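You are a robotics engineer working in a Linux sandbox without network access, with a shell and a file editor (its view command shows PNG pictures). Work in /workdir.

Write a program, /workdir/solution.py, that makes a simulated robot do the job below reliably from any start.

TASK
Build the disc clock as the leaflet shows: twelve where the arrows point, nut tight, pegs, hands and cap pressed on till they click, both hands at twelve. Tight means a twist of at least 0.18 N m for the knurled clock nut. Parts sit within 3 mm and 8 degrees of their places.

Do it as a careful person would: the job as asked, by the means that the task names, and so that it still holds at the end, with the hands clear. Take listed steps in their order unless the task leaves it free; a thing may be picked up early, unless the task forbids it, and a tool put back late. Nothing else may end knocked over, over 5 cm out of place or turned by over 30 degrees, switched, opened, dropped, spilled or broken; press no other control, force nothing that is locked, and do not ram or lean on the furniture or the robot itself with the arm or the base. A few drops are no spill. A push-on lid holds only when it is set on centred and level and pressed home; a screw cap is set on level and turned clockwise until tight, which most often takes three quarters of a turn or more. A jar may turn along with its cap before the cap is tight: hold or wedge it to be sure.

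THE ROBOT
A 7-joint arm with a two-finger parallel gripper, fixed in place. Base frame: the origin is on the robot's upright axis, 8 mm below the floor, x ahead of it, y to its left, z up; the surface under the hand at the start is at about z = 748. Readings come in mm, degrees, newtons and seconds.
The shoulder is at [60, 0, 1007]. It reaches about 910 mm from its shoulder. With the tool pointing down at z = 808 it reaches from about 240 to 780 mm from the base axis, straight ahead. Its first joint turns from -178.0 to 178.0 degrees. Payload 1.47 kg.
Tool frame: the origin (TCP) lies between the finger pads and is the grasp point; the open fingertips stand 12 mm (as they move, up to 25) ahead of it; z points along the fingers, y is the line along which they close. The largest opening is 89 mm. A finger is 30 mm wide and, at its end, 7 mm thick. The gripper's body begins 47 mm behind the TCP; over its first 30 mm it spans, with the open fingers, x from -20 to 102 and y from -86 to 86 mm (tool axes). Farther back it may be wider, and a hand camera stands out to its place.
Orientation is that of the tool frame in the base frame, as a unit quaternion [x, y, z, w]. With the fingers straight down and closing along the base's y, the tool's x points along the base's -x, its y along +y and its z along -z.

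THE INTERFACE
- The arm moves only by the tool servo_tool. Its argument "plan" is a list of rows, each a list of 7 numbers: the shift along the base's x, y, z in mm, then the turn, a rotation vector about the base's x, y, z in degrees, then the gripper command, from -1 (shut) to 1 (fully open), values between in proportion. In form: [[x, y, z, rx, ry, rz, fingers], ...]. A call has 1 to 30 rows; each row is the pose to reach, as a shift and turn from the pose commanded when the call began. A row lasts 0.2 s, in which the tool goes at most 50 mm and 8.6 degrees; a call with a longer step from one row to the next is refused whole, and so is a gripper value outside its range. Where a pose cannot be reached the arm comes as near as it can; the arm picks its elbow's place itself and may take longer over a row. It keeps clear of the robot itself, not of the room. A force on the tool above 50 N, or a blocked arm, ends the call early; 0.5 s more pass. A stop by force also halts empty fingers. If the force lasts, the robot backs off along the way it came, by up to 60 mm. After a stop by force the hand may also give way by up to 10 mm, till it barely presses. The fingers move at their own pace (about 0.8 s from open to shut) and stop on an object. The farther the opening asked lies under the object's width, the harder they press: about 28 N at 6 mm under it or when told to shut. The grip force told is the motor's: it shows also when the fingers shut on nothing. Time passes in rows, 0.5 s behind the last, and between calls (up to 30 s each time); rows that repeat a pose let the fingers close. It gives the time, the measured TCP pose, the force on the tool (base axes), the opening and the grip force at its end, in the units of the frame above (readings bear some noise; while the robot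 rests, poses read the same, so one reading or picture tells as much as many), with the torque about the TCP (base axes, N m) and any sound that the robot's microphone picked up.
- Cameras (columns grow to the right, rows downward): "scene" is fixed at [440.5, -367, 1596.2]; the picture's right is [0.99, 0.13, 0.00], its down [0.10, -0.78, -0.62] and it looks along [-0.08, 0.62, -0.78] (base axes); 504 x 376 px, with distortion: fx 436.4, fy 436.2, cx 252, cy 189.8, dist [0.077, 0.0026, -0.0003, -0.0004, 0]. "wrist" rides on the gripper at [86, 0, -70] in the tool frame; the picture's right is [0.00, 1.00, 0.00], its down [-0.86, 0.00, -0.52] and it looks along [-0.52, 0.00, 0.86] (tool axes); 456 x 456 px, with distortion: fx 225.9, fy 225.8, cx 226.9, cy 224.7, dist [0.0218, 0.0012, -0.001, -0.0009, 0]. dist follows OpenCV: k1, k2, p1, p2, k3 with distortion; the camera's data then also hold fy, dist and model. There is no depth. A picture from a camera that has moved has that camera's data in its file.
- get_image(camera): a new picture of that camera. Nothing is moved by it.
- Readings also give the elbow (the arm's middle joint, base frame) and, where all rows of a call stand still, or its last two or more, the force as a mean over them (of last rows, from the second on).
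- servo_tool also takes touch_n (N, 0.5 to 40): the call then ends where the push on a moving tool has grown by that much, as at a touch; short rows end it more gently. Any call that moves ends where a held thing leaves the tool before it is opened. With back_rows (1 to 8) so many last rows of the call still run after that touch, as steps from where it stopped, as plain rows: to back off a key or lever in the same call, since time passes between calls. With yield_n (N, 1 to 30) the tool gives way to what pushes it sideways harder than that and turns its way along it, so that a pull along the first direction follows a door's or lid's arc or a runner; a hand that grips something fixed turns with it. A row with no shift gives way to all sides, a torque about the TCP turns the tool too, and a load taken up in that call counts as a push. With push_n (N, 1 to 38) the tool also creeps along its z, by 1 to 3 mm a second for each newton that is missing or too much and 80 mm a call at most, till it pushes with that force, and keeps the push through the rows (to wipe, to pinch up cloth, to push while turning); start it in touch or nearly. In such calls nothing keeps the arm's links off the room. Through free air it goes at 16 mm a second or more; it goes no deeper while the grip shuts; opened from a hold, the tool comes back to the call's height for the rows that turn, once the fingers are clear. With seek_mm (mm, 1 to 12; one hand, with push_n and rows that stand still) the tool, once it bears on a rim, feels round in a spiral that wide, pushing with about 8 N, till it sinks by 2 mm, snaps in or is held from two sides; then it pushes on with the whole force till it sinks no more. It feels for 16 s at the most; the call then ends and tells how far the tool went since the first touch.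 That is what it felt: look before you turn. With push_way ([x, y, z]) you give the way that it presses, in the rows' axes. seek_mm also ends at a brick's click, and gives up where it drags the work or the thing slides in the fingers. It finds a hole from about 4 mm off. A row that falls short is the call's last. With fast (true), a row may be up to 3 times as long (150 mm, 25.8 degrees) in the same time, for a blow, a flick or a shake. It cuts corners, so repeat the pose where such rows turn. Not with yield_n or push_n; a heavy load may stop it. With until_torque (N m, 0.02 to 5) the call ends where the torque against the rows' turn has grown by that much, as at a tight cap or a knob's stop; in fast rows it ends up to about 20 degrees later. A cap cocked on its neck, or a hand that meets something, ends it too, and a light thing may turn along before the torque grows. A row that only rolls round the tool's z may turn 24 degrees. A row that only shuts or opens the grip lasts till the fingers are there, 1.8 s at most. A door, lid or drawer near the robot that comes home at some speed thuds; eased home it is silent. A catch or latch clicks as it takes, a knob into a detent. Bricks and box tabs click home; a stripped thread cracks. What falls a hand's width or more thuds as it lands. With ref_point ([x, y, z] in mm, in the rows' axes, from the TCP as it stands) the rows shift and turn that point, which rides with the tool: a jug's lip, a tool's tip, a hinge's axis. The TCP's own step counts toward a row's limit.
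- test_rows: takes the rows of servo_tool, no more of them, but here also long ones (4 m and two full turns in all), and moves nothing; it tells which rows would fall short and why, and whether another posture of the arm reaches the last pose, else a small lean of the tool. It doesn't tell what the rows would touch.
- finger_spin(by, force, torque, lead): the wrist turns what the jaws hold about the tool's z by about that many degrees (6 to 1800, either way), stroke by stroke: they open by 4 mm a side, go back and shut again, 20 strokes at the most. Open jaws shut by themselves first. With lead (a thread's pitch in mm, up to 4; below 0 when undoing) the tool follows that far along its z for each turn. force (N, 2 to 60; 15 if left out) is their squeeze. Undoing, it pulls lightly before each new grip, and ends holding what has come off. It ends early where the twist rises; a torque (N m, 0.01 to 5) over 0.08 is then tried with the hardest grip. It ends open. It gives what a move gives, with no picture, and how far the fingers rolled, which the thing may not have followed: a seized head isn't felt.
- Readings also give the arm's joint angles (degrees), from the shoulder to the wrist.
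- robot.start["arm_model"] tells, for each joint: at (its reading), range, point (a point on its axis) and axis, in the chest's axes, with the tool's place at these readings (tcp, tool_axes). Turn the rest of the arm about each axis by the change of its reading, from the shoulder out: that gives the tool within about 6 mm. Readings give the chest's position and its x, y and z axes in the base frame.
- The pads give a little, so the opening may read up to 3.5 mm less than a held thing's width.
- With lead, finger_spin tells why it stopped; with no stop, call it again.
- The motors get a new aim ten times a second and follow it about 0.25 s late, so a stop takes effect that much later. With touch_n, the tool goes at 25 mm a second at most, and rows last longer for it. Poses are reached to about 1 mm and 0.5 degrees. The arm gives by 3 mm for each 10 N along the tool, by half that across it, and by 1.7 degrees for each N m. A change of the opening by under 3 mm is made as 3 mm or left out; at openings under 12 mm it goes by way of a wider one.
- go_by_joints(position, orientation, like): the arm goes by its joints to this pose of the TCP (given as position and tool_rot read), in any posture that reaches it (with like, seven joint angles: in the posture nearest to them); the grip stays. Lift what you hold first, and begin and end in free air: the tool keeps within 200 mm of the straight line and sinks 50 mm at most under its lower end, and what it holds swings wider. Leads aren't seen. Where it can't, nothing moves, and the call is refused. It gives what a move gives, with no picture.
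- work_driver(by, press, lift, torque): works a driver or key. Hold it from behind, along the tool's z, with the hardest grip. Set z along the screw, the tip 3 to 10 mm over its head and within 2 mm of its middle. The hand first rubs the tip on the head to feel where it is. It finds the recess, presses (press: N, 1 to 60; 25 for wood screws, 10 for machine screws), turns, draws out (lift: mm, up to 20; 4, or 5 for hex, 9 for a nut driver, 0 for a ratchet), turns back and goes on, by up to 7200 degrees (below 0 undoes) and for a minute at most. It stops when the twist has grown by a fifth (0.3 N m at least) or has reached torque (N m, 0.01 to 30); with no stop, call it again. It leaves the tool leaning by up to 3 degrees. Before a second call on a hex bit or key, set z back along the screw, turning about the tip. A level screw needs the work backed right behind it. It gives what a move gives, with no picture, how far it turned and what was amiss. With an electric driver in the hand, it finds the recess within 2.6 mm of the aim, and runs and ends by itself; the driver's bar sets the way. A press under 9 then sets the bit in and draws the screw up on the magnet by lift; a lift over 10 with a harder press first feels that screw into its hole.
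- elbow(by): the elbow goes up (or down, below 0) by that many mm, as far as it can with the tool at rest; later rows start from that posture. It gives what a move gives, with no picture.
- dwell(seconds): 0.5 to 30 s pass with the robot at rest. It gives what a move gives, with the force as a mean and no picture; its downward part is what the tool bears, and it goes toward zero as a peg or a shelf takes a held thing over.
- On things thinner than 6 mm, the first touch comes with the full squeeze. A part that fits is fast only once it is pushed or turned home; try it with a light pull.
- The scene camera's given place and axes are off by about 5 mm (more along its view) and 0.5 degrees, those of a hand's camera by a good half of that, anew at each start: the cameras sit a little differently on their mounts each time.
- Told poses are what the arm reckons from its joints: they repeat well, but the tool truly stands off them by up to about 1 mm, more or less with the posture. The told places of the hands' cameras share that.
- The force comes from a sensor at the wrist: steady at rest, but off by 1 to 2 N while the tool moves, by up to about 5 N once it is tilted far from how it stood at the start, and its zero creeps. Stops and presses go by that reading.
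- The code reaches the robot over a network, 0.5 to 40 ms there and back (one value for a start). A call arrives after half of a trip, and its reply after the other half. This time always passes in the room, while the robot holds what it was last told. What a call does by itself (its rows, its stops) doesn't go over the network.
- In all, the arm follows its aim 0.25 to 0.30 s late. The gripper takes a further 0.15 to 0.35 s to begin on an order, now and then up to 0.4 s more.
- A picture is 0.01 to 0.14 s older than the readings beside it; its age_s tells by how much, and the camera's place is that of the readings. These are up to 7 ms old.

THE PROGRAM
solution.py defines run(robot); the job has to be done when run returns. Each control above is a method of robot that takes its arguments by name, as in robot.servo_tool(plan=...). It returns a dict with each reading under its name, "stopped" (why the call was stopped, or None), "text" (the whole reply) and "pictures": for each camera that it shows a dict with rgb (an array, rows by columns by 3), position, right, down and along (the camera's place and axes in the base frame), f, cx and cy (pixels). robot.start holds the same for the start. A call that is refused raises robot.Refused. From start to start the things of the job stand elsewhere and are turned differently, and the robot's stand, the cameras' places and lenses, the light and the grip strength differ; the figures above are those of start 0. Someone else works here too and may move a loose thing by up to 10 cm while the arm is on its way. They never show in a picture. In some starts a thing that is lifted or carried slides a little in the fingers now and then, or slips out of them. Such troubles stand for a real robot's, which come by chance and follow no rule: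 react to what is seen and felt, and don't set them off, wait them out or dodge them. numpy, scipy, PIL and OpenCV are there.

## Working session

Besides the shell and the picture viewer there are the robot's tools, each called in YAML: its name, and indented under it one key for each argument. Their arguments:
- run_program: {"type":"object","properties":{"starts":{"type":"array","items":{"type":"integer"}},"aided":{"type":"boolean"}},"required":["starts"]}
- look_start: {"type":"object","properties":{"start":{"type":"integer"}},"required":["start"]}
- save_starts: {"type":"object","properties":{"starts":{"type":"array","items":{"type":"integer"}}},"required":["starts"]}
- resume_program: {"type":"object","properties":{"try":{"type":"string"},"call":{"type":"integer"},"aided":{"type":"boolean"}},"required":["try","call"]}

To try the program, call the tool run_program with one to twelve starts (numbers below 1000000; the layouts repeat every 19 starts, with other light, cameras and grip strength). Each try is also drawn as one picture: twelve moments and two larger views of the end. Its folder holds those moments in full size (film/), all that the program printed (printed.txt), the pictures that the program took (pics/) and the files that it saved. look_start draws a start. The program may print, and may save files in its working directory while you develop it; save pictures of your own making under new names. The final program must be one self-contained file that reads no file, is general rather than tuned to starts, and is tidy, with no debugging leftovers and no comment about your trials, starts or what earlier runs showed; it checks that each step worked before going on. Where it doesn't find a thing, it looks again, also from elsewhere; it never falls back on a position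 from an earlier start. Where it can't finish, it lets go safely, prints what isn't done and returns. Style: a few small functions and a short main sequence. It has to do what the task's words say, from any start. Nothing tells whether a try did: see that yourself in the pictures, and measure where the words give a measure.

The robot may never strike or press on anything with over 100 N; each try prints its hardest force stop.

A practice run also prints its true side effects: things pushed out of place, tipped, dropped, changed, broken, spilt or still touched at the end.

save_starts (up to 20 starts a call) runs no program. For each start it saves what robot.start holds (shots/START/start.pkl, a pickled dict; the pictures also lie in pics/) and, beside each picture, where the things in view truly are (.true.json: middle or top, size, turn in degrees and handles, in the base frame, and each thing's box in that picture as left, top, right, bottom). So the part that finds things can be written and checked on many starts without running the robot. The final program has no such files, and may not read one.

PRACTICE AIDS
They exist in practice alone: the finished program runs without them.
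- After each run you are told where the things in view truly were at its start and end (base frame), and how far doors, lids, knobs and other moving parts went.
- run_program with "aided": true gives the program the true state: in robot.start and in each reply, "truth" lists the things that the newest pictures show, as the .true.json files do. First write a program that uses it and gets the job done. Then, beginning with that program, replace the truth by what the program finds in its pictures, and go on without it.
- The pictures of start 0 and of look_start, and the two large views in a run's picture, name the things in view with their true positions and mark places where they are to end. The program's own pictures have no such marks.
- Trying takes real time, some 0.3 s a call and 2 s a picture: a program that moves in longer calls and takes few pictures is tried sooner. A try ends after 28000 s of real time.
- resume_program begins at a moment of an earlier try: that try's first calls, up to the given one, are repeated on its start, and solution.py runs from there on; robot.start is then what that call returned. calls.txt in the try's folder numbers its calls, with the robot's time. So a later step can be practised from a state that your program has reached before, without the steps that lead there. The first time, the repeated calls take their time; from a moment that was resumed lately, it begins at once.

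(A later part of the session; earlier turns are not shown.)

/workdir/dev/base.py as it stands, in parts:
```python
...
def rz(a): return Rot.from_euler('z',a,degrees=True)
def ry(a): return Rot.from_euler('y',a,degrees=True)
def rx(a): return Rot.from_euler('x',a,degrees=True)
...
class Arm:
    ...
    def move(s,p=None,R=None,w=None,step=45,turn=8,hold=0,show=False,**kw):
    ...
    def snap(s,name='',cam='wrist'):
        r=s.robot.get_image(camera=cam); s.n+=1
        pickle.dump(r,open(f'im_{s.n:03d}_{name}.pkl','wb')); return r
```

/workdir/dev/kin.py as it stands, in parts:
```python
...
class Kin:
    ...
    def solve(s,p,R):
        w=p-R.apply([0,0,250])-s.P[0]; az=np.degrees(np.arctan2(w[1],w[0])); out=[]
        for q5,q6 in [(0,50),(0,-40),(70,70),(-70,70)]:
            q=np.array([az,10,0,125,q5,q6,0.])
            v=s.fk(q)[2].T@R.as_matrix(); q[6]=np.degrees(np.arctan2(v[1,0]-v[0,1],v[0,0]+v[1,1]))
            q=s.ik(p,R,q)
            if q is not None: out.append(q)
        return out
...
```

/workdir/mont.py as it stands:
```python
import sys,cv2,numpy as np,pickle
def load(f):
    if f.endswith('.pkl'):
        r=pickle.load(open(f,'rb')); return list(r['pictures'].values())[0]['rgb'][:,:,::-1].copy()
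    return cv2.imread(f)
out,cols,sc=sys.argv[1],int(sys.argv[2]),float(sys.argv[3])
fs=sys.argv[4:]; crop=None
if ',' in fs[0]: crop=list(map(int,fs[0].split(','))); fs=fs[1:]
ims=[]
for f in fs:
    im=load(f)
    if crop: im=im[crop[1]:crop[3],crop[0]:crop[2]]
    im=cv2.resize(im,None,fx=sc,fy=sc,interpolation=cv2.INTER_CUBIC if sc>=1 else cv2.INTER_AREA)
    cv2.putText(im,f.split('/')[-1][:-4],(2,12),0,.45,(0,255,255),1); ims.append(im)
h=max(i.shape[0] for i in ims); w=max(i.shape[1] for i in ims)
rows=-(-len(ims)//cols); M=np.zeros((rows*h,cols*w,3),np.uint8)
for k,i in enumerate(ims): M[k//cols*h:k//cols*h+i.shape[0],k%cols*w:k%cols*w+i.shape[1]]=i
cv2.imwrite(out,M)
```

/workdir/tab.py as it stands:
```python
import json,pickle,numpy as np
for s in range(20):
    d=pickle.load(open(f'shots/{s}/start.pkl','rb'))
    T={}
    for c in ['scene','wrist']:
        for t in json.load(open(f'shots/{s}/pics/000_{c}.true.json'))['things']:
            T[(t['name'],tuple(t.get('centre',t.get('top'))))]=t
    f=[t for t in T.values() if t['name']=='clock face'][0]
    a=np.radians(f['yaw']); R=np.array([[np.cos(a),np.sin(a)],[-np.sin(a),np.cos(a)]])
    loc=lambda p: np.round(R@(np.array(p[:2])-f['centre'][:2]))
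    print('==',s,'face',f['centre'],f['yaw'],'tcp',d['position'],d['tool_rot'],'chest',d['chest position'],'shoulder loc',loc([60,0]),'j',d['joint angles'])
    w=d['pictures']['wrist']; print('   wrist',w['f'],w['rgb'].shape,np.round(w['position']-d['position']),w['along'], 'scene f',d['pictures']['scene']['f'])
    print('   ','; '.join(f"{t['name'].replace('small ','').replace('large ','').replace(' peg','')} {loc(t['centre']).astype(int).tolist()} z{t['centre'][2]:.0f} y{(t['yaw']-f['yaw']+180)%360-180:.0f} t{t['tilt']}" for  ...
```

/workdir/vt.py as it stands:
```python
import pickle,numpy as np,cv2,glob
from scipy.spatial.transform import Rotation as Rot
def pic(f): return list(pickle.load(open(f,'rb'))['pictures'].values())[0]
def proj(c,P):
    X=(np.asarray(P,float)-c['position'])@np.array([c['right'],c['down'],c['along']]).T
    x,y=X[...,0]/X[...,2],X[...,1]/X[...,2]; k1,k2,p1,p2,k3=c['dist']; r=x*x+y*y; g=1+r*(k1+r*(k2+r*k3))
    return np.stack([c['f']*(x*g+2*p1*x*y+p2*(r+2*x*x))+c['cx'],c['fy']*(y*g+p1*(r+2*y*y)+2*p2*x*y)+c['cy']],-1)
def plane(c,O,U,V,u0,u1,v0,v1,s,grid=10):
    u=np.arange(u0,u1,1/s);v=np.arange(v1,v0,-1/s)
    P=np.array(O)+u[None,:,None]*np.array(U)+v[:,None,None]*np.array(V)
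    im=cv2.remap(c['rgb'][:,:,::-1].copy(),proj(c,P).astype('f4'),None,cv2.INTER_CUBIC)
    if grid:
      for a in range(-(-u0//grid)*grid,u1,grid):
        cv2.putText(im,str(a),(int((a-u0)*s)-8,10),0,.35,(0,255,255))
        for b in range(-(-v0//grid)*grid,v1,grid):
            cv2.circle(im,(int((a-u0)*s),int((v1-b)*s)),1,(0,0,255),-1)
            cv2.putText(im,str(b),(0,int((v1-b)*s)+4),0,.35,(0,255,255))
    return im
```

View /workdir/v/a.png

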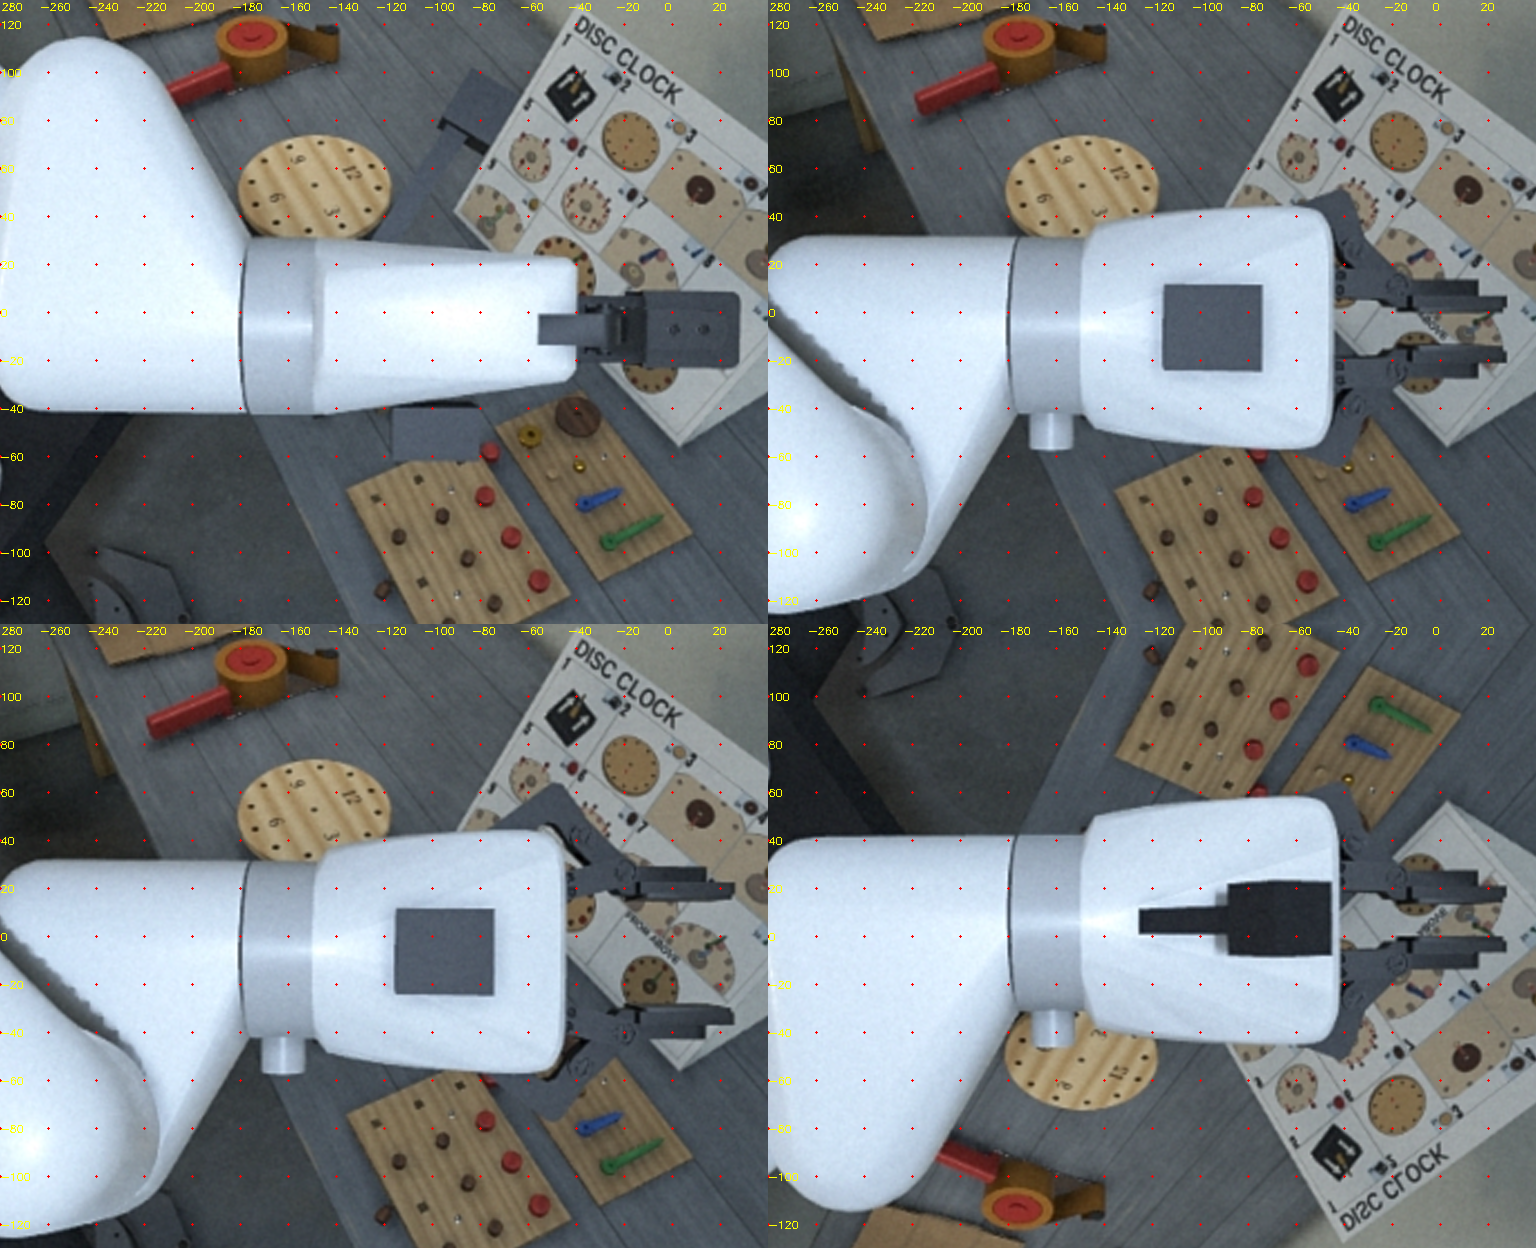

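```bash
cd /workdir
cat > dev/e3.py <<'E'
CAM=np.array([86,0,-70.])
def tool(yaw,tilt=0): return rz(yaw)*ry(-tilt)*rx(180)   # camera toward yaw; tilt>0 swings the fingers toward yaw
def azim(p): return np.degrees(np.arctan2(p[1],p[0]-60))
def view(t,dist,yaw,tilt=0,off=20):
    R=tool(yaw,tilt); d=np.array([-np.sin(np.radians(off)),0,np.cos(np.radians(off))])
    return t-R.apply(CAM+d*dist),R
def run(robot):
    a=Arm(robot); K=Kin(robot.start)
    T=robot.start['truth']
    f=[t for t in T if t['name']=='clock face'][0]
    F=rz(f['yaw']); O=np.array([*f['centre'][:2],f['foot_top_z'][0]-25]); Y=f['yaw']+90
    W=lambda x,y,z: O+F.apply([x,y,z])
    for k,az in enumerate([-30,15,60]):
        p=np.array([60,0,1130])+rz(az).apply([360,0,0]); R=tool(az,14)
        if k==0: a.r=robot.go_by_joints(position=p.tolist(),orientation=R.as_quat().tolist(),like=K.solve(p,R)[0].tolist()); a.p,a.R=p,R
        a.move(p,R,hold=2); a.snap('survey')
    c=W(0,0,40)
    for dy,tilt,d in [(-120,0,210),(-40,0,210),(40,0,210),(120,0,210),(90,30,220),(0,-15,220),(0,40,220)]:
        a.move(*view(c,d,azim(c)+dy,tilt),hold=2); a.snap('face')
    c=W(250,0,45)
    for dy in [0,90]:
        a.move(*view(c,180,azim(c)+dy,0,30),hold=2); a.snap('jig')
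    for x,y in [(330,-100),(400,50),(620,50),(600,-110)]:
        c=W(x,y,0); a.move(*view(c,270,azim(c),14,14),hold=2); a.snap('zone')
    c=W(500,85,10)
    for dy in [-90,0,90]:
        a.move(*view(c,180,Y+dy,0,28),hold=2); a.snap('tray')
    a.move(a.p+[0,0,40])
    L=[t for t in T if 'peg' in t['name'] and t['tilt']>0]; L=L[:1]+L[-2:]
    for t in L:
        c=np.array(t['centre'])
        for dy in [60,-60]:
            a.move(*view(c,175,azim(c)+dy,0,32),hold=2); a.snap('peg')
E
cat dev/base.py dev/kin.py dev/e3.py > solution.py
```

```text
(no output)
```

run_program:
  starts: [0]
  aided: true

```text
start 0: the program ran to its end; ended at 77 s after 52 calls; force stops 0; side effects: none; picture: runs/005_start0/film.png
truly, at the start (base frame, mm): clock face middle [201.0, 506.0, 781.0], turned -47.0 degrees; brown centre disc middle [584.0, 269.0, 765.0], turned -47.0 degrees; small brown peg middle [289.0, 213.0, 755.0], turned -179.0 degrees; small brown peg middle [408.0, 55.0, 755.0], turned -122.0 degrees; small brown peg middle [469.0, 38.0, 763.0], turned -47.0 degrees; small brown peg middle [662.0, -16.0, 755.0], turned -26.0 degrees; small brown peg middle [378.0, 131.0, 755.0], turned 135.0 degrees; small brown peg middle [471.0, 109.0, 763.0], turned -47.0 degrees; small brown peg middle [506.0, 72.0, 763.0], turned -47.0 degrees; small brown peg middle [659.0, 44.0, 755.0], turned 107.0 degrees; large red peg middle [474.0, 179.0, 763.0], turned -47.0 degrees; large red peg middle [549.0, 160.0, 758.0], turned -48.0 degrees; large red peg middle [542.0, 107.0, 763.0], turned -47.0 degrees; large red peg middle [603.0, 45.0, 757.0], turned -176.0 degrees; knurled clock nut middle [538.0, 226.0, 766.0], turned -47.0 degrees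; short blue hour hand middle [619.0, 177.0, 766.0], turned -47.0 degrees
truly, at the end (base frame, mm): brown centre disc middle [584.0, 269.0, 765.0], turned -47.0 degrees; small brown peg middle [289.0, 213.0, 755.0], turned -179.0 degrees; small brown peg middle [408.0, 55.0, 755.0], turned -122.0 degrees; small brown peg middle [469.0, 38.0, 763.0], turned -47.0 degrees; small brown peg middle [662.0, -16.0, 755.0], turned -26.0 degrees; small brown peg middle [378.0, 131.0, 755.0], turned 135.0 degrees; small brown peg middle [471.0, 109.0, 763.0], turned -47.0 degrees; small brown peg middle [506.0, 72.0, 763.0], turned -47.0 degrees; small brown peg middle [659.0, 44.0, 755.0], turned 107.0 degrees; large red peg middle [474.0, 179.0, 763.0], turned -47.0 degrees; large red peg middle [549.0, 160.0, 758.0], turned -48.0 degrees; large red peg middle [542.0, 107.0, 763.0], turned -47.0 degrees; large red peg middle [603.0, 45.0, 757.0], turned -176.0 degrees; knurled clock nut middle [538.0, 226.0, 766.0], turned -47.0 degrees; short blue hour hand middle [619.0, 177.0, 766.0], turned -47.0 degrees; long green minute hand middle [656.0, 154.0, 766.0], turned -49.0 degrees
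```

```bash
cd /workdir; python3 mont.py v/a.png 5 0.68 runs/005_start0/im_*
```

```text
(no output)
```

View /workdir/v/a.png

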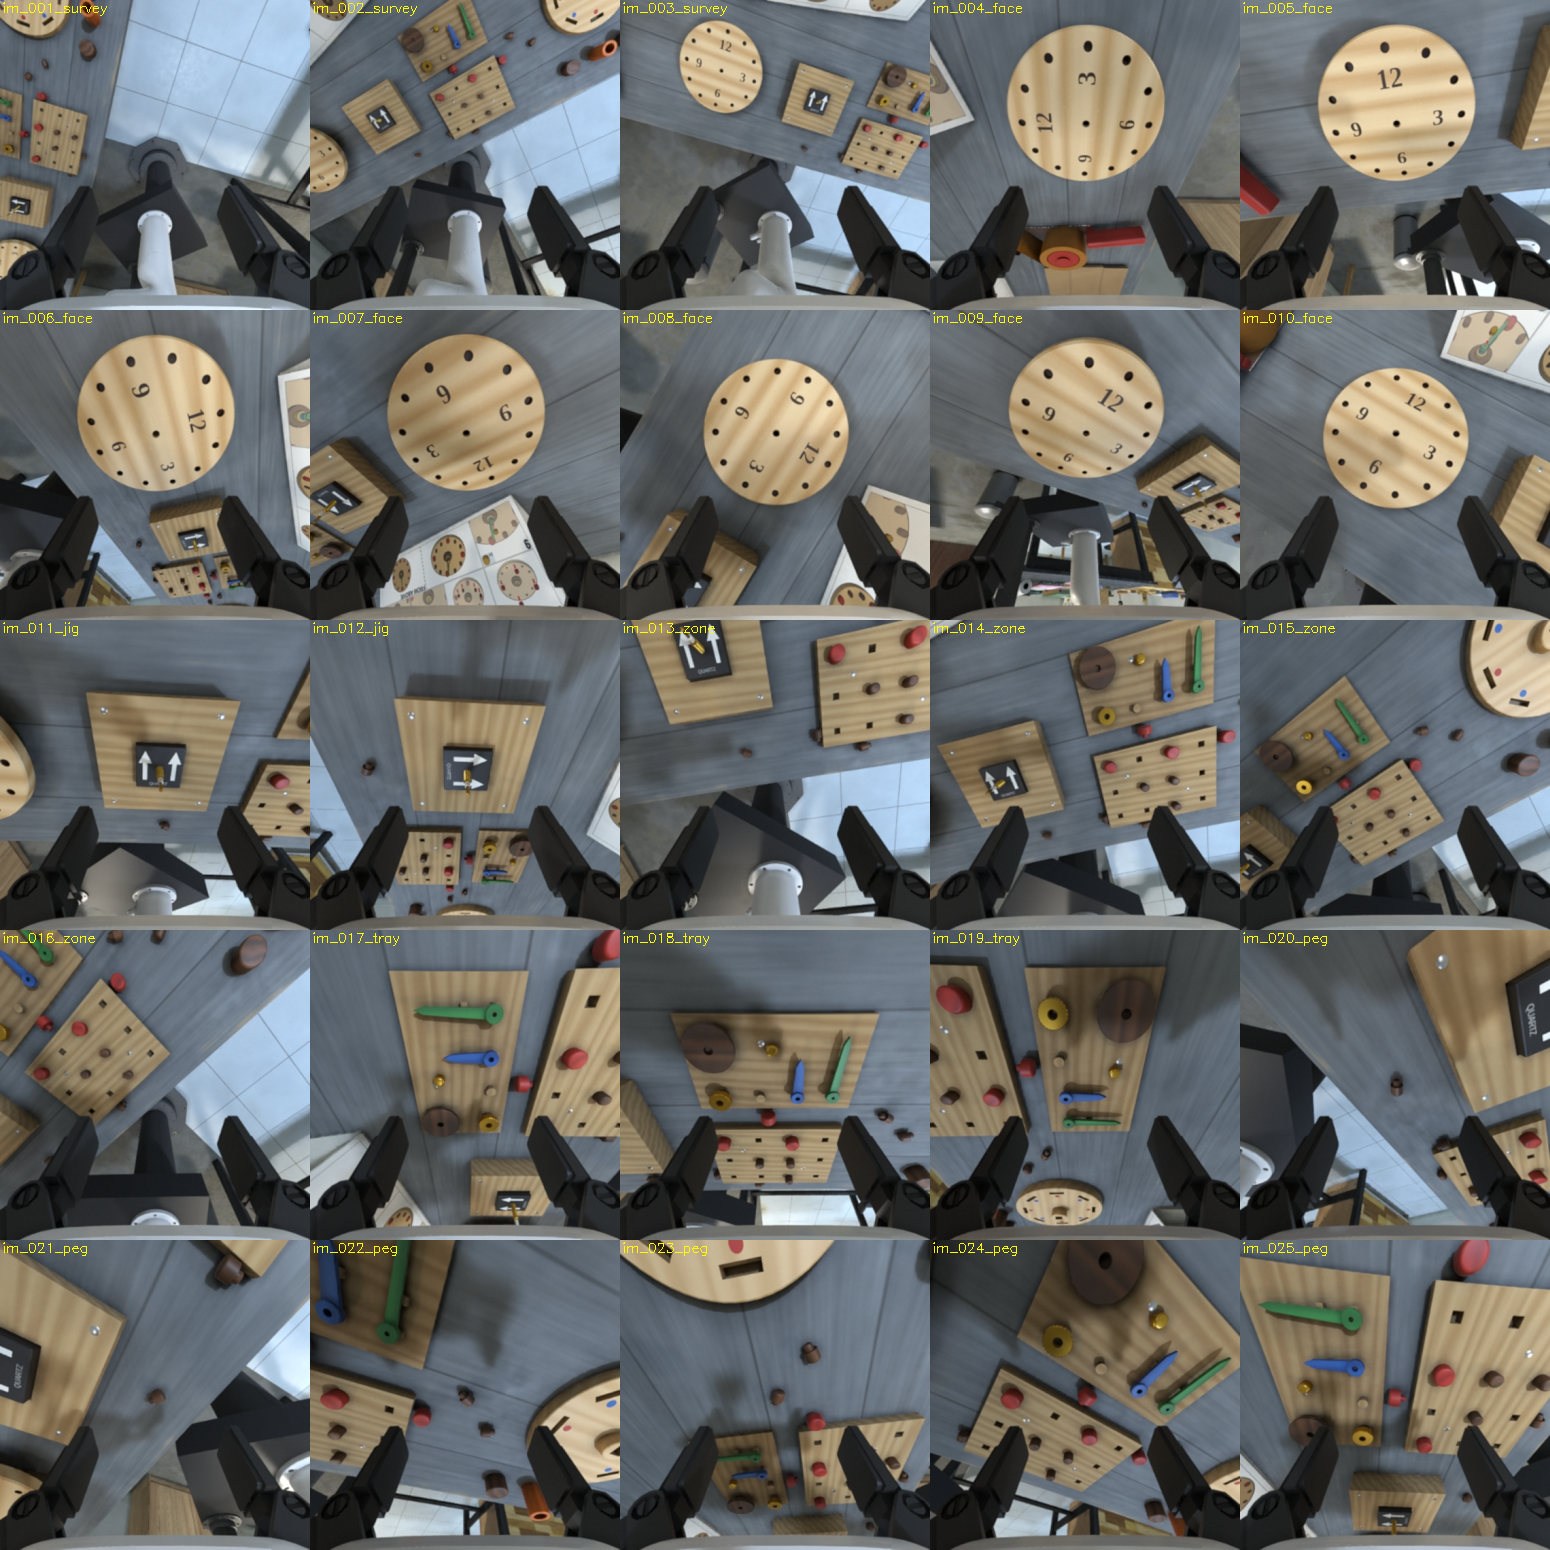

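```bash
cd /workdir; python3 - <<'E'
s=open('dev/e3.py').read()
s=s.replace("R=tool(az,14)","R=tool(az,25)").replace("[-30,15,60]","[-25,15,55]").replace("azim(c),14,14)","azim(c),22,22)")
s=s.replace("    a.move(a.p+[0,0,40])\n","    c=W(520,100,10); a.move(*view(c,125,Y+110,0,25),hold=2); a.snap('close')\n    a.move(a.p+[0,0,70])\n")
open('dev/e3.py','w').write(s)
E
cat dev/base.py dev/kin.py dev/e3.py > solution.py
```

```text
(no output)
```

run_program:
  starts: [1,2,3,4,5,6,7,8,9]
  aided: true

```text
start 1: the program ran to its end; ended at 84 s after 54 calls; force stops 0; side effects: none; picture: runs/006_start1/film.png
truly, at the start (base frame, mm): clock face middle [439.0, 311.0, 776.0], turned -83.0 degrees; brown centre disc middle [606.0, -108.0, 760.0], turned -91.0 degrees; small brown peg middle [328.0, -135.0, 750.0], turned -142.0 degrees; small brown peg middle [309.0, -191.0, 750.0], turned -82.0 degrees; small brown peg middle [375.0, -225.0, 758.0], turned -83.0 degrees; small brown peg middle [371.0, -378.0, 750.0], turned -21.0 degrees; small brown peg middle [413.0, -120.0, 758.0], turned -83.0 degrees; small brown peg middle [419.0, -170.0, 758.0], turned -83.0 degrees; small brown peg middle [425.0, -219.0, 758.0], turned -83.0 degrees; small brown peg middle [424.0, -345.0, 750.0], turned 20.0 degrees; large red peg middle [463.0, -114.0, 758.0], turned -83.0 degrees; large red peg middle [469.0, -164.0, 758.0], turned -83.0 degrees; large red peg middle [474.0, -214.0, 758.0], turned -83.0 degrees; large red peg middle [516.0, -350.0, 752.0], turned -115.0 degrees; knurled clock nut middle [545.0, -129.0, 759.0], turned -85.0 degrees; short blue hour hand middle [578.0, -203.0, 761.0], turned -83.0 degrees
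truly, at the end (base frame, mm): brown centre disc middle [606.0, -108.0, 760.0], turned -91.0 degrees; small brown peg middle [328.0, -135.0, 750.0], turned -142.0 degrees; small brown peg middle [309.0, -191.0, 750.0], turned -82.0 degrees; small brown peg middle [375.0, -225.0, 758.0], turned -83.0 degrees; small brown peg middle [371.0, -378.0, 750.0], turned -21.0 degrees; small brown peg middle [413.0, -120.0, 758.0], turned -83.0 degrees; small brown peg middle [419.0, -170.0, 758.0], turned -83.0 degrees; small brown peg middle [425.0, -219.0, 758.0], turned -83.0 degrees; small brown peg middle [424.0, -345.0, 750.0], turned 20.0 degrees; large red peg middle [463.0, -114.0, 758.0], turned -83.0 degrees; large red peg middle [469.0, -164.0, 758.0], turned -83.0 degrees; large red peg middle [474.0, -214.0, 758.0], turned -83.0 degrees; large red peg middle [516.0, -350.0, 752.0], turned -115.0 degrees; knurled clock nut middle [545.0, -129.0, 759.0], turned -85.0 degrees; short blue hour hand middle [578.0, -203.0, 761.0], turned -83.0 degrees; long green minute hand middle [594.0, -247.0, 761.0], turned -83.0 degrees

start 2: the program ran to its end; ended at 83 s after 54 calls; force stops 0; side effects: none; picture: runs/006_start2/film.png
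truly, at the start (base frame, mm): clock face middle [407.0, 263.0, 770.0], turned -88.0 degrees; brown centre disc middle [542.0, -167.0, 754.0], turned -88.0 degrees; small brown peg middle [329.0, -127.0, 744.0], turned 136.0 degrees; small brown peg middle [302.0, -217.0, 752.0], turned -88.0 degrees; small brown peg middle [239.0, -244.0, 744.0], turned 131.0 degrees; small brown peg middle [254.0, -319.0, 744.0], turned -153.0 degrees; small brown peg middle [350.0, -165.0, 752.0], turned -88.0 degrees; small brown peg middle [352.0, -215.0, 752.0], turned -88.0 degrees; small brown peg middle [354.0, -265.0, 752.0], turned -88.0 degrees; small brown peg middle [356.0, -315.0, 752.0], turned -88.0 degrees; large red peg middle [289.0, -24.0, 747.0], turned 40.0 degrees; large red peg middle [402.0, -213.0, 752.0], turned -88.0 degrees; large red peg middle [451.0, -278.0, 747.0], turned 53.0 degrees; large red peg middle [406.0, -313.0, 752.0], turned -88.0 degrees; knurled clock nut middle [476.0, -179.0, 754.0], turned -89.0 degrees; short blue hour hand middle [508.0, -259.0, 755.0], turned -88.0 degrees
truly, at the end (base frame, mm): clock face middle [407.0, 263.0, 770.0], turned -88.0 degrees; brown centre disc middle [542.0, -167.0, 754.0], turned -88.0 degrees; small brown peg middle [329.0, -127.0, 744.0], turned 136.0 degrees; small brown peg middle [302.0, -217.0, 752.0], turned -88.0 degrees; small brown peg middle [239.0, -244.0, 744.0], turned 131.0 degrees; small brown peg middle [254.0, -319.0, 744.0], turned -153.0 degrees; small brown peg middle [350.0, -165.0, 752.0], turned -88.0 degrees; small brown peg middle [352.0, -215.0, 752.0], turned -88.0 degrees; small brown peg middle [354.0, -265.0, 752.0], turned -88.0 degrees; small brown peg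 middle [356.0, -315.0, 752.0], turned -88.0 degrees; large red peg middle [289.0, -24.0, 747.0], turned 40.0 degrees; large red peg middle [402.0, -213.0, 752.0], turned -88.0 degrees; large red peg middle [406.0, -313.0, 752.0], turned -88.0 degrees; knurled clock nut middle [476.0, -179.0, 754.0], turned -89.0 degrees; long green minute hand middle [521.0, -305.0, 755.0], turned -88.0 degrees; top knob middle [314.0, -502.0, 749.0], turned -88.0 degrees

start 3: the program ran to its end; ended at 80 s after 54 calls; force stops 0; side effects: none; picture: runs/006_start3/film.png
truly, at the start (base frame, mm): clock face middle [295.0, 503.0, 765.0], turned -39.0 degrees; brown centre disc middle [705.0, 317.0, 749.0], turned -39.0 degrees; small brown peg middle [409.0, 254.0, 739.0], turned -95.0 degrees; small brown peg middle [471.0, 139.0, 739.0], turned -162.0 degrees; small brown peg middle [621.0, 73.0, 747.0], turned -39.0 degrees; small brown peg middle [703.0, 17.0, 739.0], turned 28.0 degrees; small brown peg middle [440.0, 218.0, 739.0], turned -124.0 degrees; small brown peg middle [614.0, 143.0, 747.0], turned -39.0 degrees; small brown peg middle [653.0, 111.0, 747.0], turned -39.0 degrees; small brown peg middle [691.0, 79.0, 747.0], turned -39.0 degrees; large red peg middle [634.0, 243.0, 742.0], turned -42.0 degrees; large red peg middle [646.0, 182.0, 747.0], turned -39.0 degrees; large red peg middle [684.0, 150.0, 747.0], turned -39.0 degrees; large red peg middle [723.0, 118.0, 747.0], turned -39.0 degrees; knurled clock nut middle [665.0, 268.0, 750.0], turned -39.0 degrees; short blue hour hand middle [759.0, 237.0, 750.0], turned -45.0 degrees
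truly, at the end (base frame, mm): clock face middle [295.0, 503.0, 765.0], turned -39.0 degrees; brown centre disc middle [705.0, 317.0, 749.0], turned -39.0 degrees; small brown peg middle [409.0, 254.0, 739.0], turned -95.0 degrees; small brown peg middle [471.0, 139.0, 739.0], turned -162.0 degrees; small brown peg middle [621.0, 73.0, 747.0], turned -39.0 degrees; small brown peg middle [703.0, 17.0, 739.0], turned 28.0 degrees; small brown peg middle [440.0, 218.0, 739.0], turned -124.0 degrees; small brown peg middle [614.0, 143.0, 747.0], turned -39.0 degrees; small brown peg middle [653.0, 111.0, 747.0], turned -39.0 degrees; small brown peg middle [691.0, 79.0, 747.0], turned -39.0 degrees; large red peg middle [634.0, 243.0, 742.0], turned -42.0 degrees; large red peg middle [646.0, 182.0, 747.0], turned -39.0 degrees; large red peg middle [684.0, 150.0, 747.0], turned -39.0 degrees; large red peg middle [723.0, 118.0, 747.0], turned -39.0 degrees; knurled clock nut middle [665.0, 268.0, 750.0], turned -39.0 degrees; short blue hour hand middle [759.0, 237.0, 750.0], turned -45.0 degrees

start 4: the program ran to its end; ended at 78 s after 54 calls; force stops 0; side effects: none; picture: runs/006_start4/film.png
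truly, at the start (base frame, mm): clock face middle [394.0, 253.0, 763.0], turned -89.0 degrees; brown centre disc middle [518.0, -184.0, 748.0], turned -90.0 degrees; small brown peg middle [260.0, -2.0, 738.0], turned -128.0 degrees; small brown peg middle [274.0, -223.0, 745.0], turned -89.0 degrees; small brown peg middle [240.0, -261.0, 738.0], turned 120.0 degrees; small brown peg middle [281.0, -383.0, 738.0], turned -176.0 degrees; small brown peg middle [361.0, -123.0, 738.0], turned -169.0 degrees; small brown peg middle [324.0, -222.0, 745.0], turned -89.0 degrees; small brown peg middle [325.0, -272.0, 745.0], turned -89.0 degrees; small brown peg middle [376.0, -425.0, 738.0], turned -125.0 degrees; large red peg middle [412.0, -110.0, 740.0], turned 108.0 degrees; large red peg middle [374.0, -222.0, 745.0], turned -89.0 degrees; large red peg middle [375.0, -272.0, 745.0], turned -89.0 degrees; large red peg middle [415.0, -405.0, 740.0], turned 24.0 degrees; knurled clock nut middle [451.0, -186.0, 749.0], turned -79.0 degrees; short blue hour hand middle [493.0, -275.0, 748.0], turned -100.0 degrees
truly, at the end (base frame, mm): clock face middle [394.0, 253.0, 763.0], turned -89.0 degrees; small brown peg middle [260.0, -2.0, 738.0], turned -128.0 degrees; small brown peg middle [274.0, -223.0, 745.0], turned -89.0 degrees; small brown peg middle [240.0, -261.0, 738.0], turned 120.0 degrees; small brown peg middle [281.0, -383.0, 738.0], turned -176.0 degrees; small brown peg middle [361.0, -123.0, 738.0], turned -169.0 degrees; small brown peg middle [324.0, -222.0, 745.0], turned -89.0 degrees; small brown peg middle [325.0, -272.0, 745.0], turned -89.0 degrees; small brown peg middle [376.0, -425.0, 738.0], turned -125.0 degrees; large red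 peg middle [412.0, -110.0, 740.0], turned 108.0 degrees; large red peg middle [374.0, -222.0, 745.0], turned -89.0 degrees; large red peg middle [375.0, -272.0, 745.0], turned -89.0 degrees; large red peg middle [415.0, -405.0, 740.0], turned 24.0 degrees; knurled clock nut middle [451.0, -186.0, 749.0], turned -79.0 degrees; short blue hour hand middle [493.0, -275.0, 748.0], turned -100.0 degrees; long green minute hand middle [491.0, -317.0, 748.0], turned -89.0 degrees

start 5: the program ran to its end; ended at 82 s after 54 calls; force stops 0; side effects: none; picture: runs/006_start5/film.png
truly, at the start (base frame, mm): clock face middle [239.0, 538.0, 777.0], turned -40.0 degrees; brown centre disc middle [649.0, 349.0, 762.0], turned -38.0 degrees; small brown peg middle [307.0, 260.0, 752.0], turned -168.0 degrees; small brown peg middle [525.0, 139.0, 760.0], turned -40.0 degrees; small brown peg middle [531.0, 87.0, 752.0], turned 160.0 degrees; small brown peg middle [602.0, 75.0, 760.0], turned -40.0 degrees; small brown peg middle [386.0, 245.0, 752.0], turned 37.0 degrees; small brown peg middle [556.0, 177.0, 760.0], turned -40.0 degrees; small brown peg middle [595.0, 145.0, 760.0], turned -40.0 degrees; small brown peg middle [633.0, 113.0, 760.0], turned -40.0 degrees; large red peg middle [576.0, 270.0, 754.0], turned 161.0 degrees; large red peg middle [588.0, 216.0, 760.0], turned -40.0 degrees; large red peg middle [627.0, 184.0, 760.0], turned -40.0 degrees; large red peg middle [665.0, 152.0, 760.0], turned -40.0 degrees; knurled clock nut middle [609.0, 303.0, 763.0], turned -43.0 degrees; short blue hour hand middle [697.0, 264.0, 762.0], turned -43.0 degrees
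truly, at the end (base frame, mm): clock face middle [239.0, 538.0, 777.0], turned -40.0 degrees; brown centre disc middle [649.0, 349.0, 762.0], turned -38.0 degrees; small brown peg middle [307.0, 260.0, 752.0], turned -168.0 degrees; small brown peg middle [525.0, 139.0, 760.0], turned -40.0 degrees; small brown peg middle [531.0, 87.0, 752.0], turned 160.0 degrees; small brown peg middle [602.0, 75.0, 760.0], turned -40.0 degrees; small brown peg middle [386.0, 245.0, 752.0], turned 37.0 degrees; small brown peg middle [556.0, 177.0, 760.0], turned -40.0 degrees; small brown peg middle [595.0, 145.0, 760.0], turned -40.0 degrees; small brown peg middle [633.0, 113.0, 760.0], turned -40.0 degrees; large red peg middle [576.0, 270.0, 754.0], turned 161.0 degrees; large red peg middle [588.0, 216.0, 760.0], turned -40.0 degrees; large red peg middle [627.0, 184.0, 760.0], turned -40.0 degrees; large red peg middle [665.0, 152.0, 760.0], turned -40.0 degrees; knurled clock nut middle [609.0, 303.0, 763.0], turned -43.0 degrees; short blue hour hand middle [697.0, 264.0, 762.0], turned -43.0 degrees

start 6: the program ran to its end; ended at 81 s after 54 calls; force stops 0; side effects: none; picture: runs/006_start6/film.png
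truly, at the start (base frame, mm): clock face middle [121.0, 515.0, 765.0], turned -39.0 degrees; brown centre disc middle [533.0, 334.0, 749.0], turned -39.0 degrees; small brown peg middle [327.0, 183.0, 739.0], turned -85.0 degrees; small brown peg middle [393.0, 88.0, 739.0], turned -94.0 degrees; small brown peg middle [430.0, 56.0, 739.0], turned -159.0 degrees; small brown peg middle [506.0, 26.0, 739.0], turned -42.0 degrees; small brown peg middle [251.0, 232.0, 739.0], turned 101.0 degrees; small brown peg middle [444.0, 159.0, 747.0], turned -39.0 degrees; small brown peg middle [483.0, 128.0, 747.0], turned -39.0 degrees; small brown peg middle [573.0, 96.0, 739.0], turned -173.0 degrees; large red peg middle [422.0, 294.0, 742.0], turned 110.0 degrees; large red peg middle [475.0, 198.0, 747.0], turned -39.0 degrees; large red peg middle [528.0, 209.0, 742.0], turned -32.0 degrees; large red peg middle [633.0, 120.0, 742.0], turned -3.0 degrees; knurled clock nut middle [494.0, 285.0, 750.0], turned -39.0 degrees; short blue hour hand middle [587.0, 238.0, 745.0], turned -42.0 degrees
truly, at the end (base frame, mm): clock face middle [121.0, 515.0, 765.0], turned -39.0 degrees; brown centre disc middle [533.0, 334.0, 749.0], turned -39.0 degrees; small brown peg middle [327.0, 183.0, 739.0], turned -85.0 degrees; small brown peg middle [393.0, 88.0, 739.0], turned -94.0 degrees; small brown peg middle [430.0, 56.0, 739.0], turned -159.0 degrees; small brown peg middle [506.0, 26.0, 739.0], turned -42.0 degrees; small brown peg middle [251.0, 232.0, 739.0], turned 101.0 degrees; small brown peg middle [444.0, 159.0, 747.0], turned -39.0 degrees; small brown peg middle [483.0, 128.0, 747.0], turned -39.0 degrees; small brown peg middle [573.0, 96.0, 739.0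], turned -173.0 degrees; large red peg middle [422.0, 294.0, 742.0], turned 110.0 degrees; large red peg middle [475.0, 198.0, 747.0], turned -39.0 degrees; large red peg middle [528.0, 209.0, 742.0], turned -32.0 degrees; large red peg middle [633.0, 120.0, 742.0], turned -3.0 degrees; knurled clock nut middle [494.0, 285.0, 750.0], turned -39.0 degrees; short blue hour hand middle [587.0, 238.0, 745.0], turned -42.0 degrees

start 7: the program ran to its end; ended at 79 s after 54 calls; force stops 0; side effects: none; picture: runs/006_start7/film.png
truly, at the start (base frame, mm): clock face middle [217.0, 533.0, 778.0], turned -43.0 degrees; brown centre disc middle [609.0, 327.0, 762.0], turned -41.0 degrees; small brown peg middle [367.0, 221.0, 752.0], turned -11.0 degrees; small brown peg middle [457.0, 85.0, 752.0], turned -59.0 degrees; small brown peg middle [515.0, 83.0, 760.0], turned -43.0 degrees; small brown peg middle [656.0, 21.0, 752.0], turned -97.0 degrees; small brown peg middle [477.0, 188.0, 760.0], turned -43.0 degrees; small brown peg middle [513.0, 154.0, 760.0], turned -43.0 degrees; small brown peg middle [550.0, 119.0, 760.0], turned -43.0 degrees; small brown peg middle [718.0, 122.0, 752.0], turned -84.0 degrees; large red peg middle [539.0, 244.0, 754.0], turned -90.0 degrees; large red peg middle [547.0, 190.0, 760.0], turned -43.0 degrees; large red peg middle [624.0, 174.0, 754.0], turned -140.0 degrees; large red peg middle [665.0, 149.0, 758.0], turned -150.0 degrees; knurled clock nut middle [572.0, 275.0, 763.0], turned -43.0 degrees; short blue hour hand middle [655.0, 231.0, 763.0], turned -43.0 degrees
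truly, at the end (base frame, mm): clock face middle [217.0, 533.0, 778.0], turned -43.0 degrees; brown centre disc middle [609.0, 327.0, 762.0], turned -41.0 degrees; small brown peg middle [367.0, 221.0, 752.0], turned -11.0 degrees; small brown peg middle [457.0, 85.0, 752.0], turned -59.0 degrees; small brown peg middle [515.0, 83.0, 760.0], turned -43.0 degrees; small brown peg middle [656.0, 21.0, 752.0], turned -97.0 degrees; small brown peg middle [477.0, 188.0, 760.0], turned -43.0 degrees; small brown peg middle [513.0, 154.0, 760.0], turned -43.0 degrees; small brown peg middle [550.0, 119.0, 760.0], turned -43.0 degrees; small brown peg middle [718.0, 122.0, 752.0], turned -84.0 degrees; large red peg middle [539.0, 244.0, 754.0], turned -90.0 degrees; large red peg middle [547.0, 190.0, 760.0], turned -43.0 degrees; large red peg middle [624.0, 174.0, 754.0], turned -140.0 degrees; large red peg middle [665.0, 149.0, 758.0], turned -150.0 degrees; knurled clock nut middle [572.0, 275.0, 763.0], turned -43.0 degrees; short blue hour hand middle [655.0, 231.0, 763.0], turned -43.0 degrees

start 8: the program ran to its end; ended at 80 s after 54 calls; force stops 0; side effects: none; picture: runs/006_start8/film.png
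truly, at the start (base frame, mm): clock face middle [202.0, 519.0, 779.0], turned -44.0 degrees; brown centre disc middle [597.0, 303.0, 763.0], turned -44.0 degrees; small brown peg middle [378.0, 155.0, 753.0], turned -110.0 degrees; small brown peg middle [458.0, 101.0, 761.0], turned -44.0 degrees; small brown peg middle [431.0, 41.0, 753.0], turned -145.0 degrees; small brown peg middle [603.0, -14.0, 753.0], turned -66.0 degrees; small brown peg middle [328.0, 190.0, 753.0], turned 137.0 degrees; small brown peg middle [493.0, 137.0, 761.0], turned -44.0 degrees; small brown peg middle [529.0, 102.0, 761.0], turned -44.0 degrees; small brown peg middle [605.0, 56.0, 753.0], turned 93.0 degrees; large red peg middle [426.0, 248.0, 755.0], turned 180.0 degrees; large red peg middle [528.0, 173.0, 761.0], turned -44.0 degrees; large red peg middle [592.0, 160.0, 755.0], turned -16.0 degrees; large red peg middle [672.0, 93.0, 755.0], turned -178.0 degrees; knurled clock nut middle [553.0, 258.0, 764.0], turned -44.0 degrees; short blue hour hand middle [645.0, 207.0, 759.0], turned -46.0 degrees
truly, at the end (base frame, mm): clock face middle [202.0, 519.0, 779.0], turned -44.0 degrees; brown centre disc middle [597.0, 303.0, 763.0], turned -44.0 degrees; small brown peg middle [378.0, 155.0, 753.0], turned -110.0 degrees; small brown peg middle [458.0, 101.0, 761.0], turned -44.0 degrees; small brown peg middle [431.0, 41.0, 753.0], turned -145.0 degrees; small brown peg middle [603.0, -14.0, 753.0], turned -66.0 degrees; small brown peg middle [328.0, 190.0, 753.0], turned 137.0 degrees; small brown peg middle [493.0, 137.0, 761.0], turned -44.0 degrees; small brown peg middle [529.0, 102.0, 761.0], turned -44.0 degrees; small brown peg middle [605.0, 56.0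, 753.0], turned 93.0 degrees; large red peg middle [426.0, 248.0, 755.0], turned 180.0 degrees; large red peg middle [528.0, 173.0, 761.0], turned -44.0 degrees; large red peg middle [592.0, 160.0, 755.0], turned -16.0 degrees; large red peg middle [672.0, 93.0, 755.0], turned -178.0 degrees; knurled clock nut middle [553.0, 258.0, 764.0], turned -44.0 degrees; long green minute hand middle [677.0, 189.0, 764.0], turned -44.0 degrees

start 9: the program ran to its end; ended at 80 s after 54 calls; force stops 0; side effects: none; picture: runs/006_start9/film.png
truly, at the start (base frame, mm): clock face middle [248.0, 496.0, 771.0], turned -46.0 degrees; brown centre disc middle [632.0, 261.0, 756.0], turned -46.0 degrees; small brown peg middle [342.0, 216.0, 746.0], turned -140.0 degrees; small brown peg middle [421.0, 34.0, 746.0], turned -89.0 degrees; small brown peg middle [519.0, 29.0, 753.0], turned -46.0 degrees; small brown peg middle [514.0, -26.0, 746.0], turned -178.0 degrees; small brown peg middle [482.0, 206.0, 746.0], turned 13.0 degrees; small brown peg middle [521.0, 100.0, 753.0], turned -46.0 degrees; small brown peg middle [555.0, 64.0, 753.0], turned -46.0 degrees; small brown peg middle [692.0, 66.0, 746.0], turned 87.0 degrees; large red peg middle [553.0, 294.0, 748.0], turned -123.0 degrees; large red peg middle [557.0, 135.0, 753.0], turned -46.0 degrees; large red peg middle [592.0, 98.0, 753.0], turned -46.0 degrees; large red peg middle [626.0, 62.0, 753.0], turned -46.0 degrees; knurled clock nut middle [592.0, 215.0, 757.0], turned -17.0 degrees; short blue hour hand middle [668.0, 169.0, 756.0], turned -46.0 degrees
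truly, at the end (base frame, mm): clock face middle [248.0, 496.0, 771.0], turned -46.0 degrees; brown centre disc middle [632.0, 261.0, 756.0], turned -46.0 degrees; small brown peg middle [342.0, 216.0, 746.0], turned -140.0 degrees; small brown peg middle [421.0, 34.0, 746.0], turned -89.0 degrees; small brown peg middle [519.0, 29.0, 753.0], turned -46.0 degrees; small brown peg middle [514.0, -26.0, 746.0], turned -178.0 degrees; small brown peg middle [482.0, 206.0, 746.0], turned 13.0 degrees; small brown peg middle [521.0, 100.0, 753.0], turned -46.0 degrees; small brown peg middle [555.0, 64.0, 753.0], turned -46.0 degrees; small brown peg middle [692.0, 66.0, 746.0], turned 87.0 degrees; large red peg middle [553.0, 294.0, 748.0], turned -123.0 degrees; large red peg middle [557.0, 135.0, 753.0], turned -46.0 degrees; large red peg middle [592.0, 98.0, 753.0], turned -46.0 degrees; large red peg middle [626.0, 62.0, 753.0], turned -46.0 degrees; knurled clock nut middle [592.0, 215.0, 757.0], turned -17.0 degrees; short blue hour hand middle [668.0, 169.0, 756.0], turned -46.0 degrees
```

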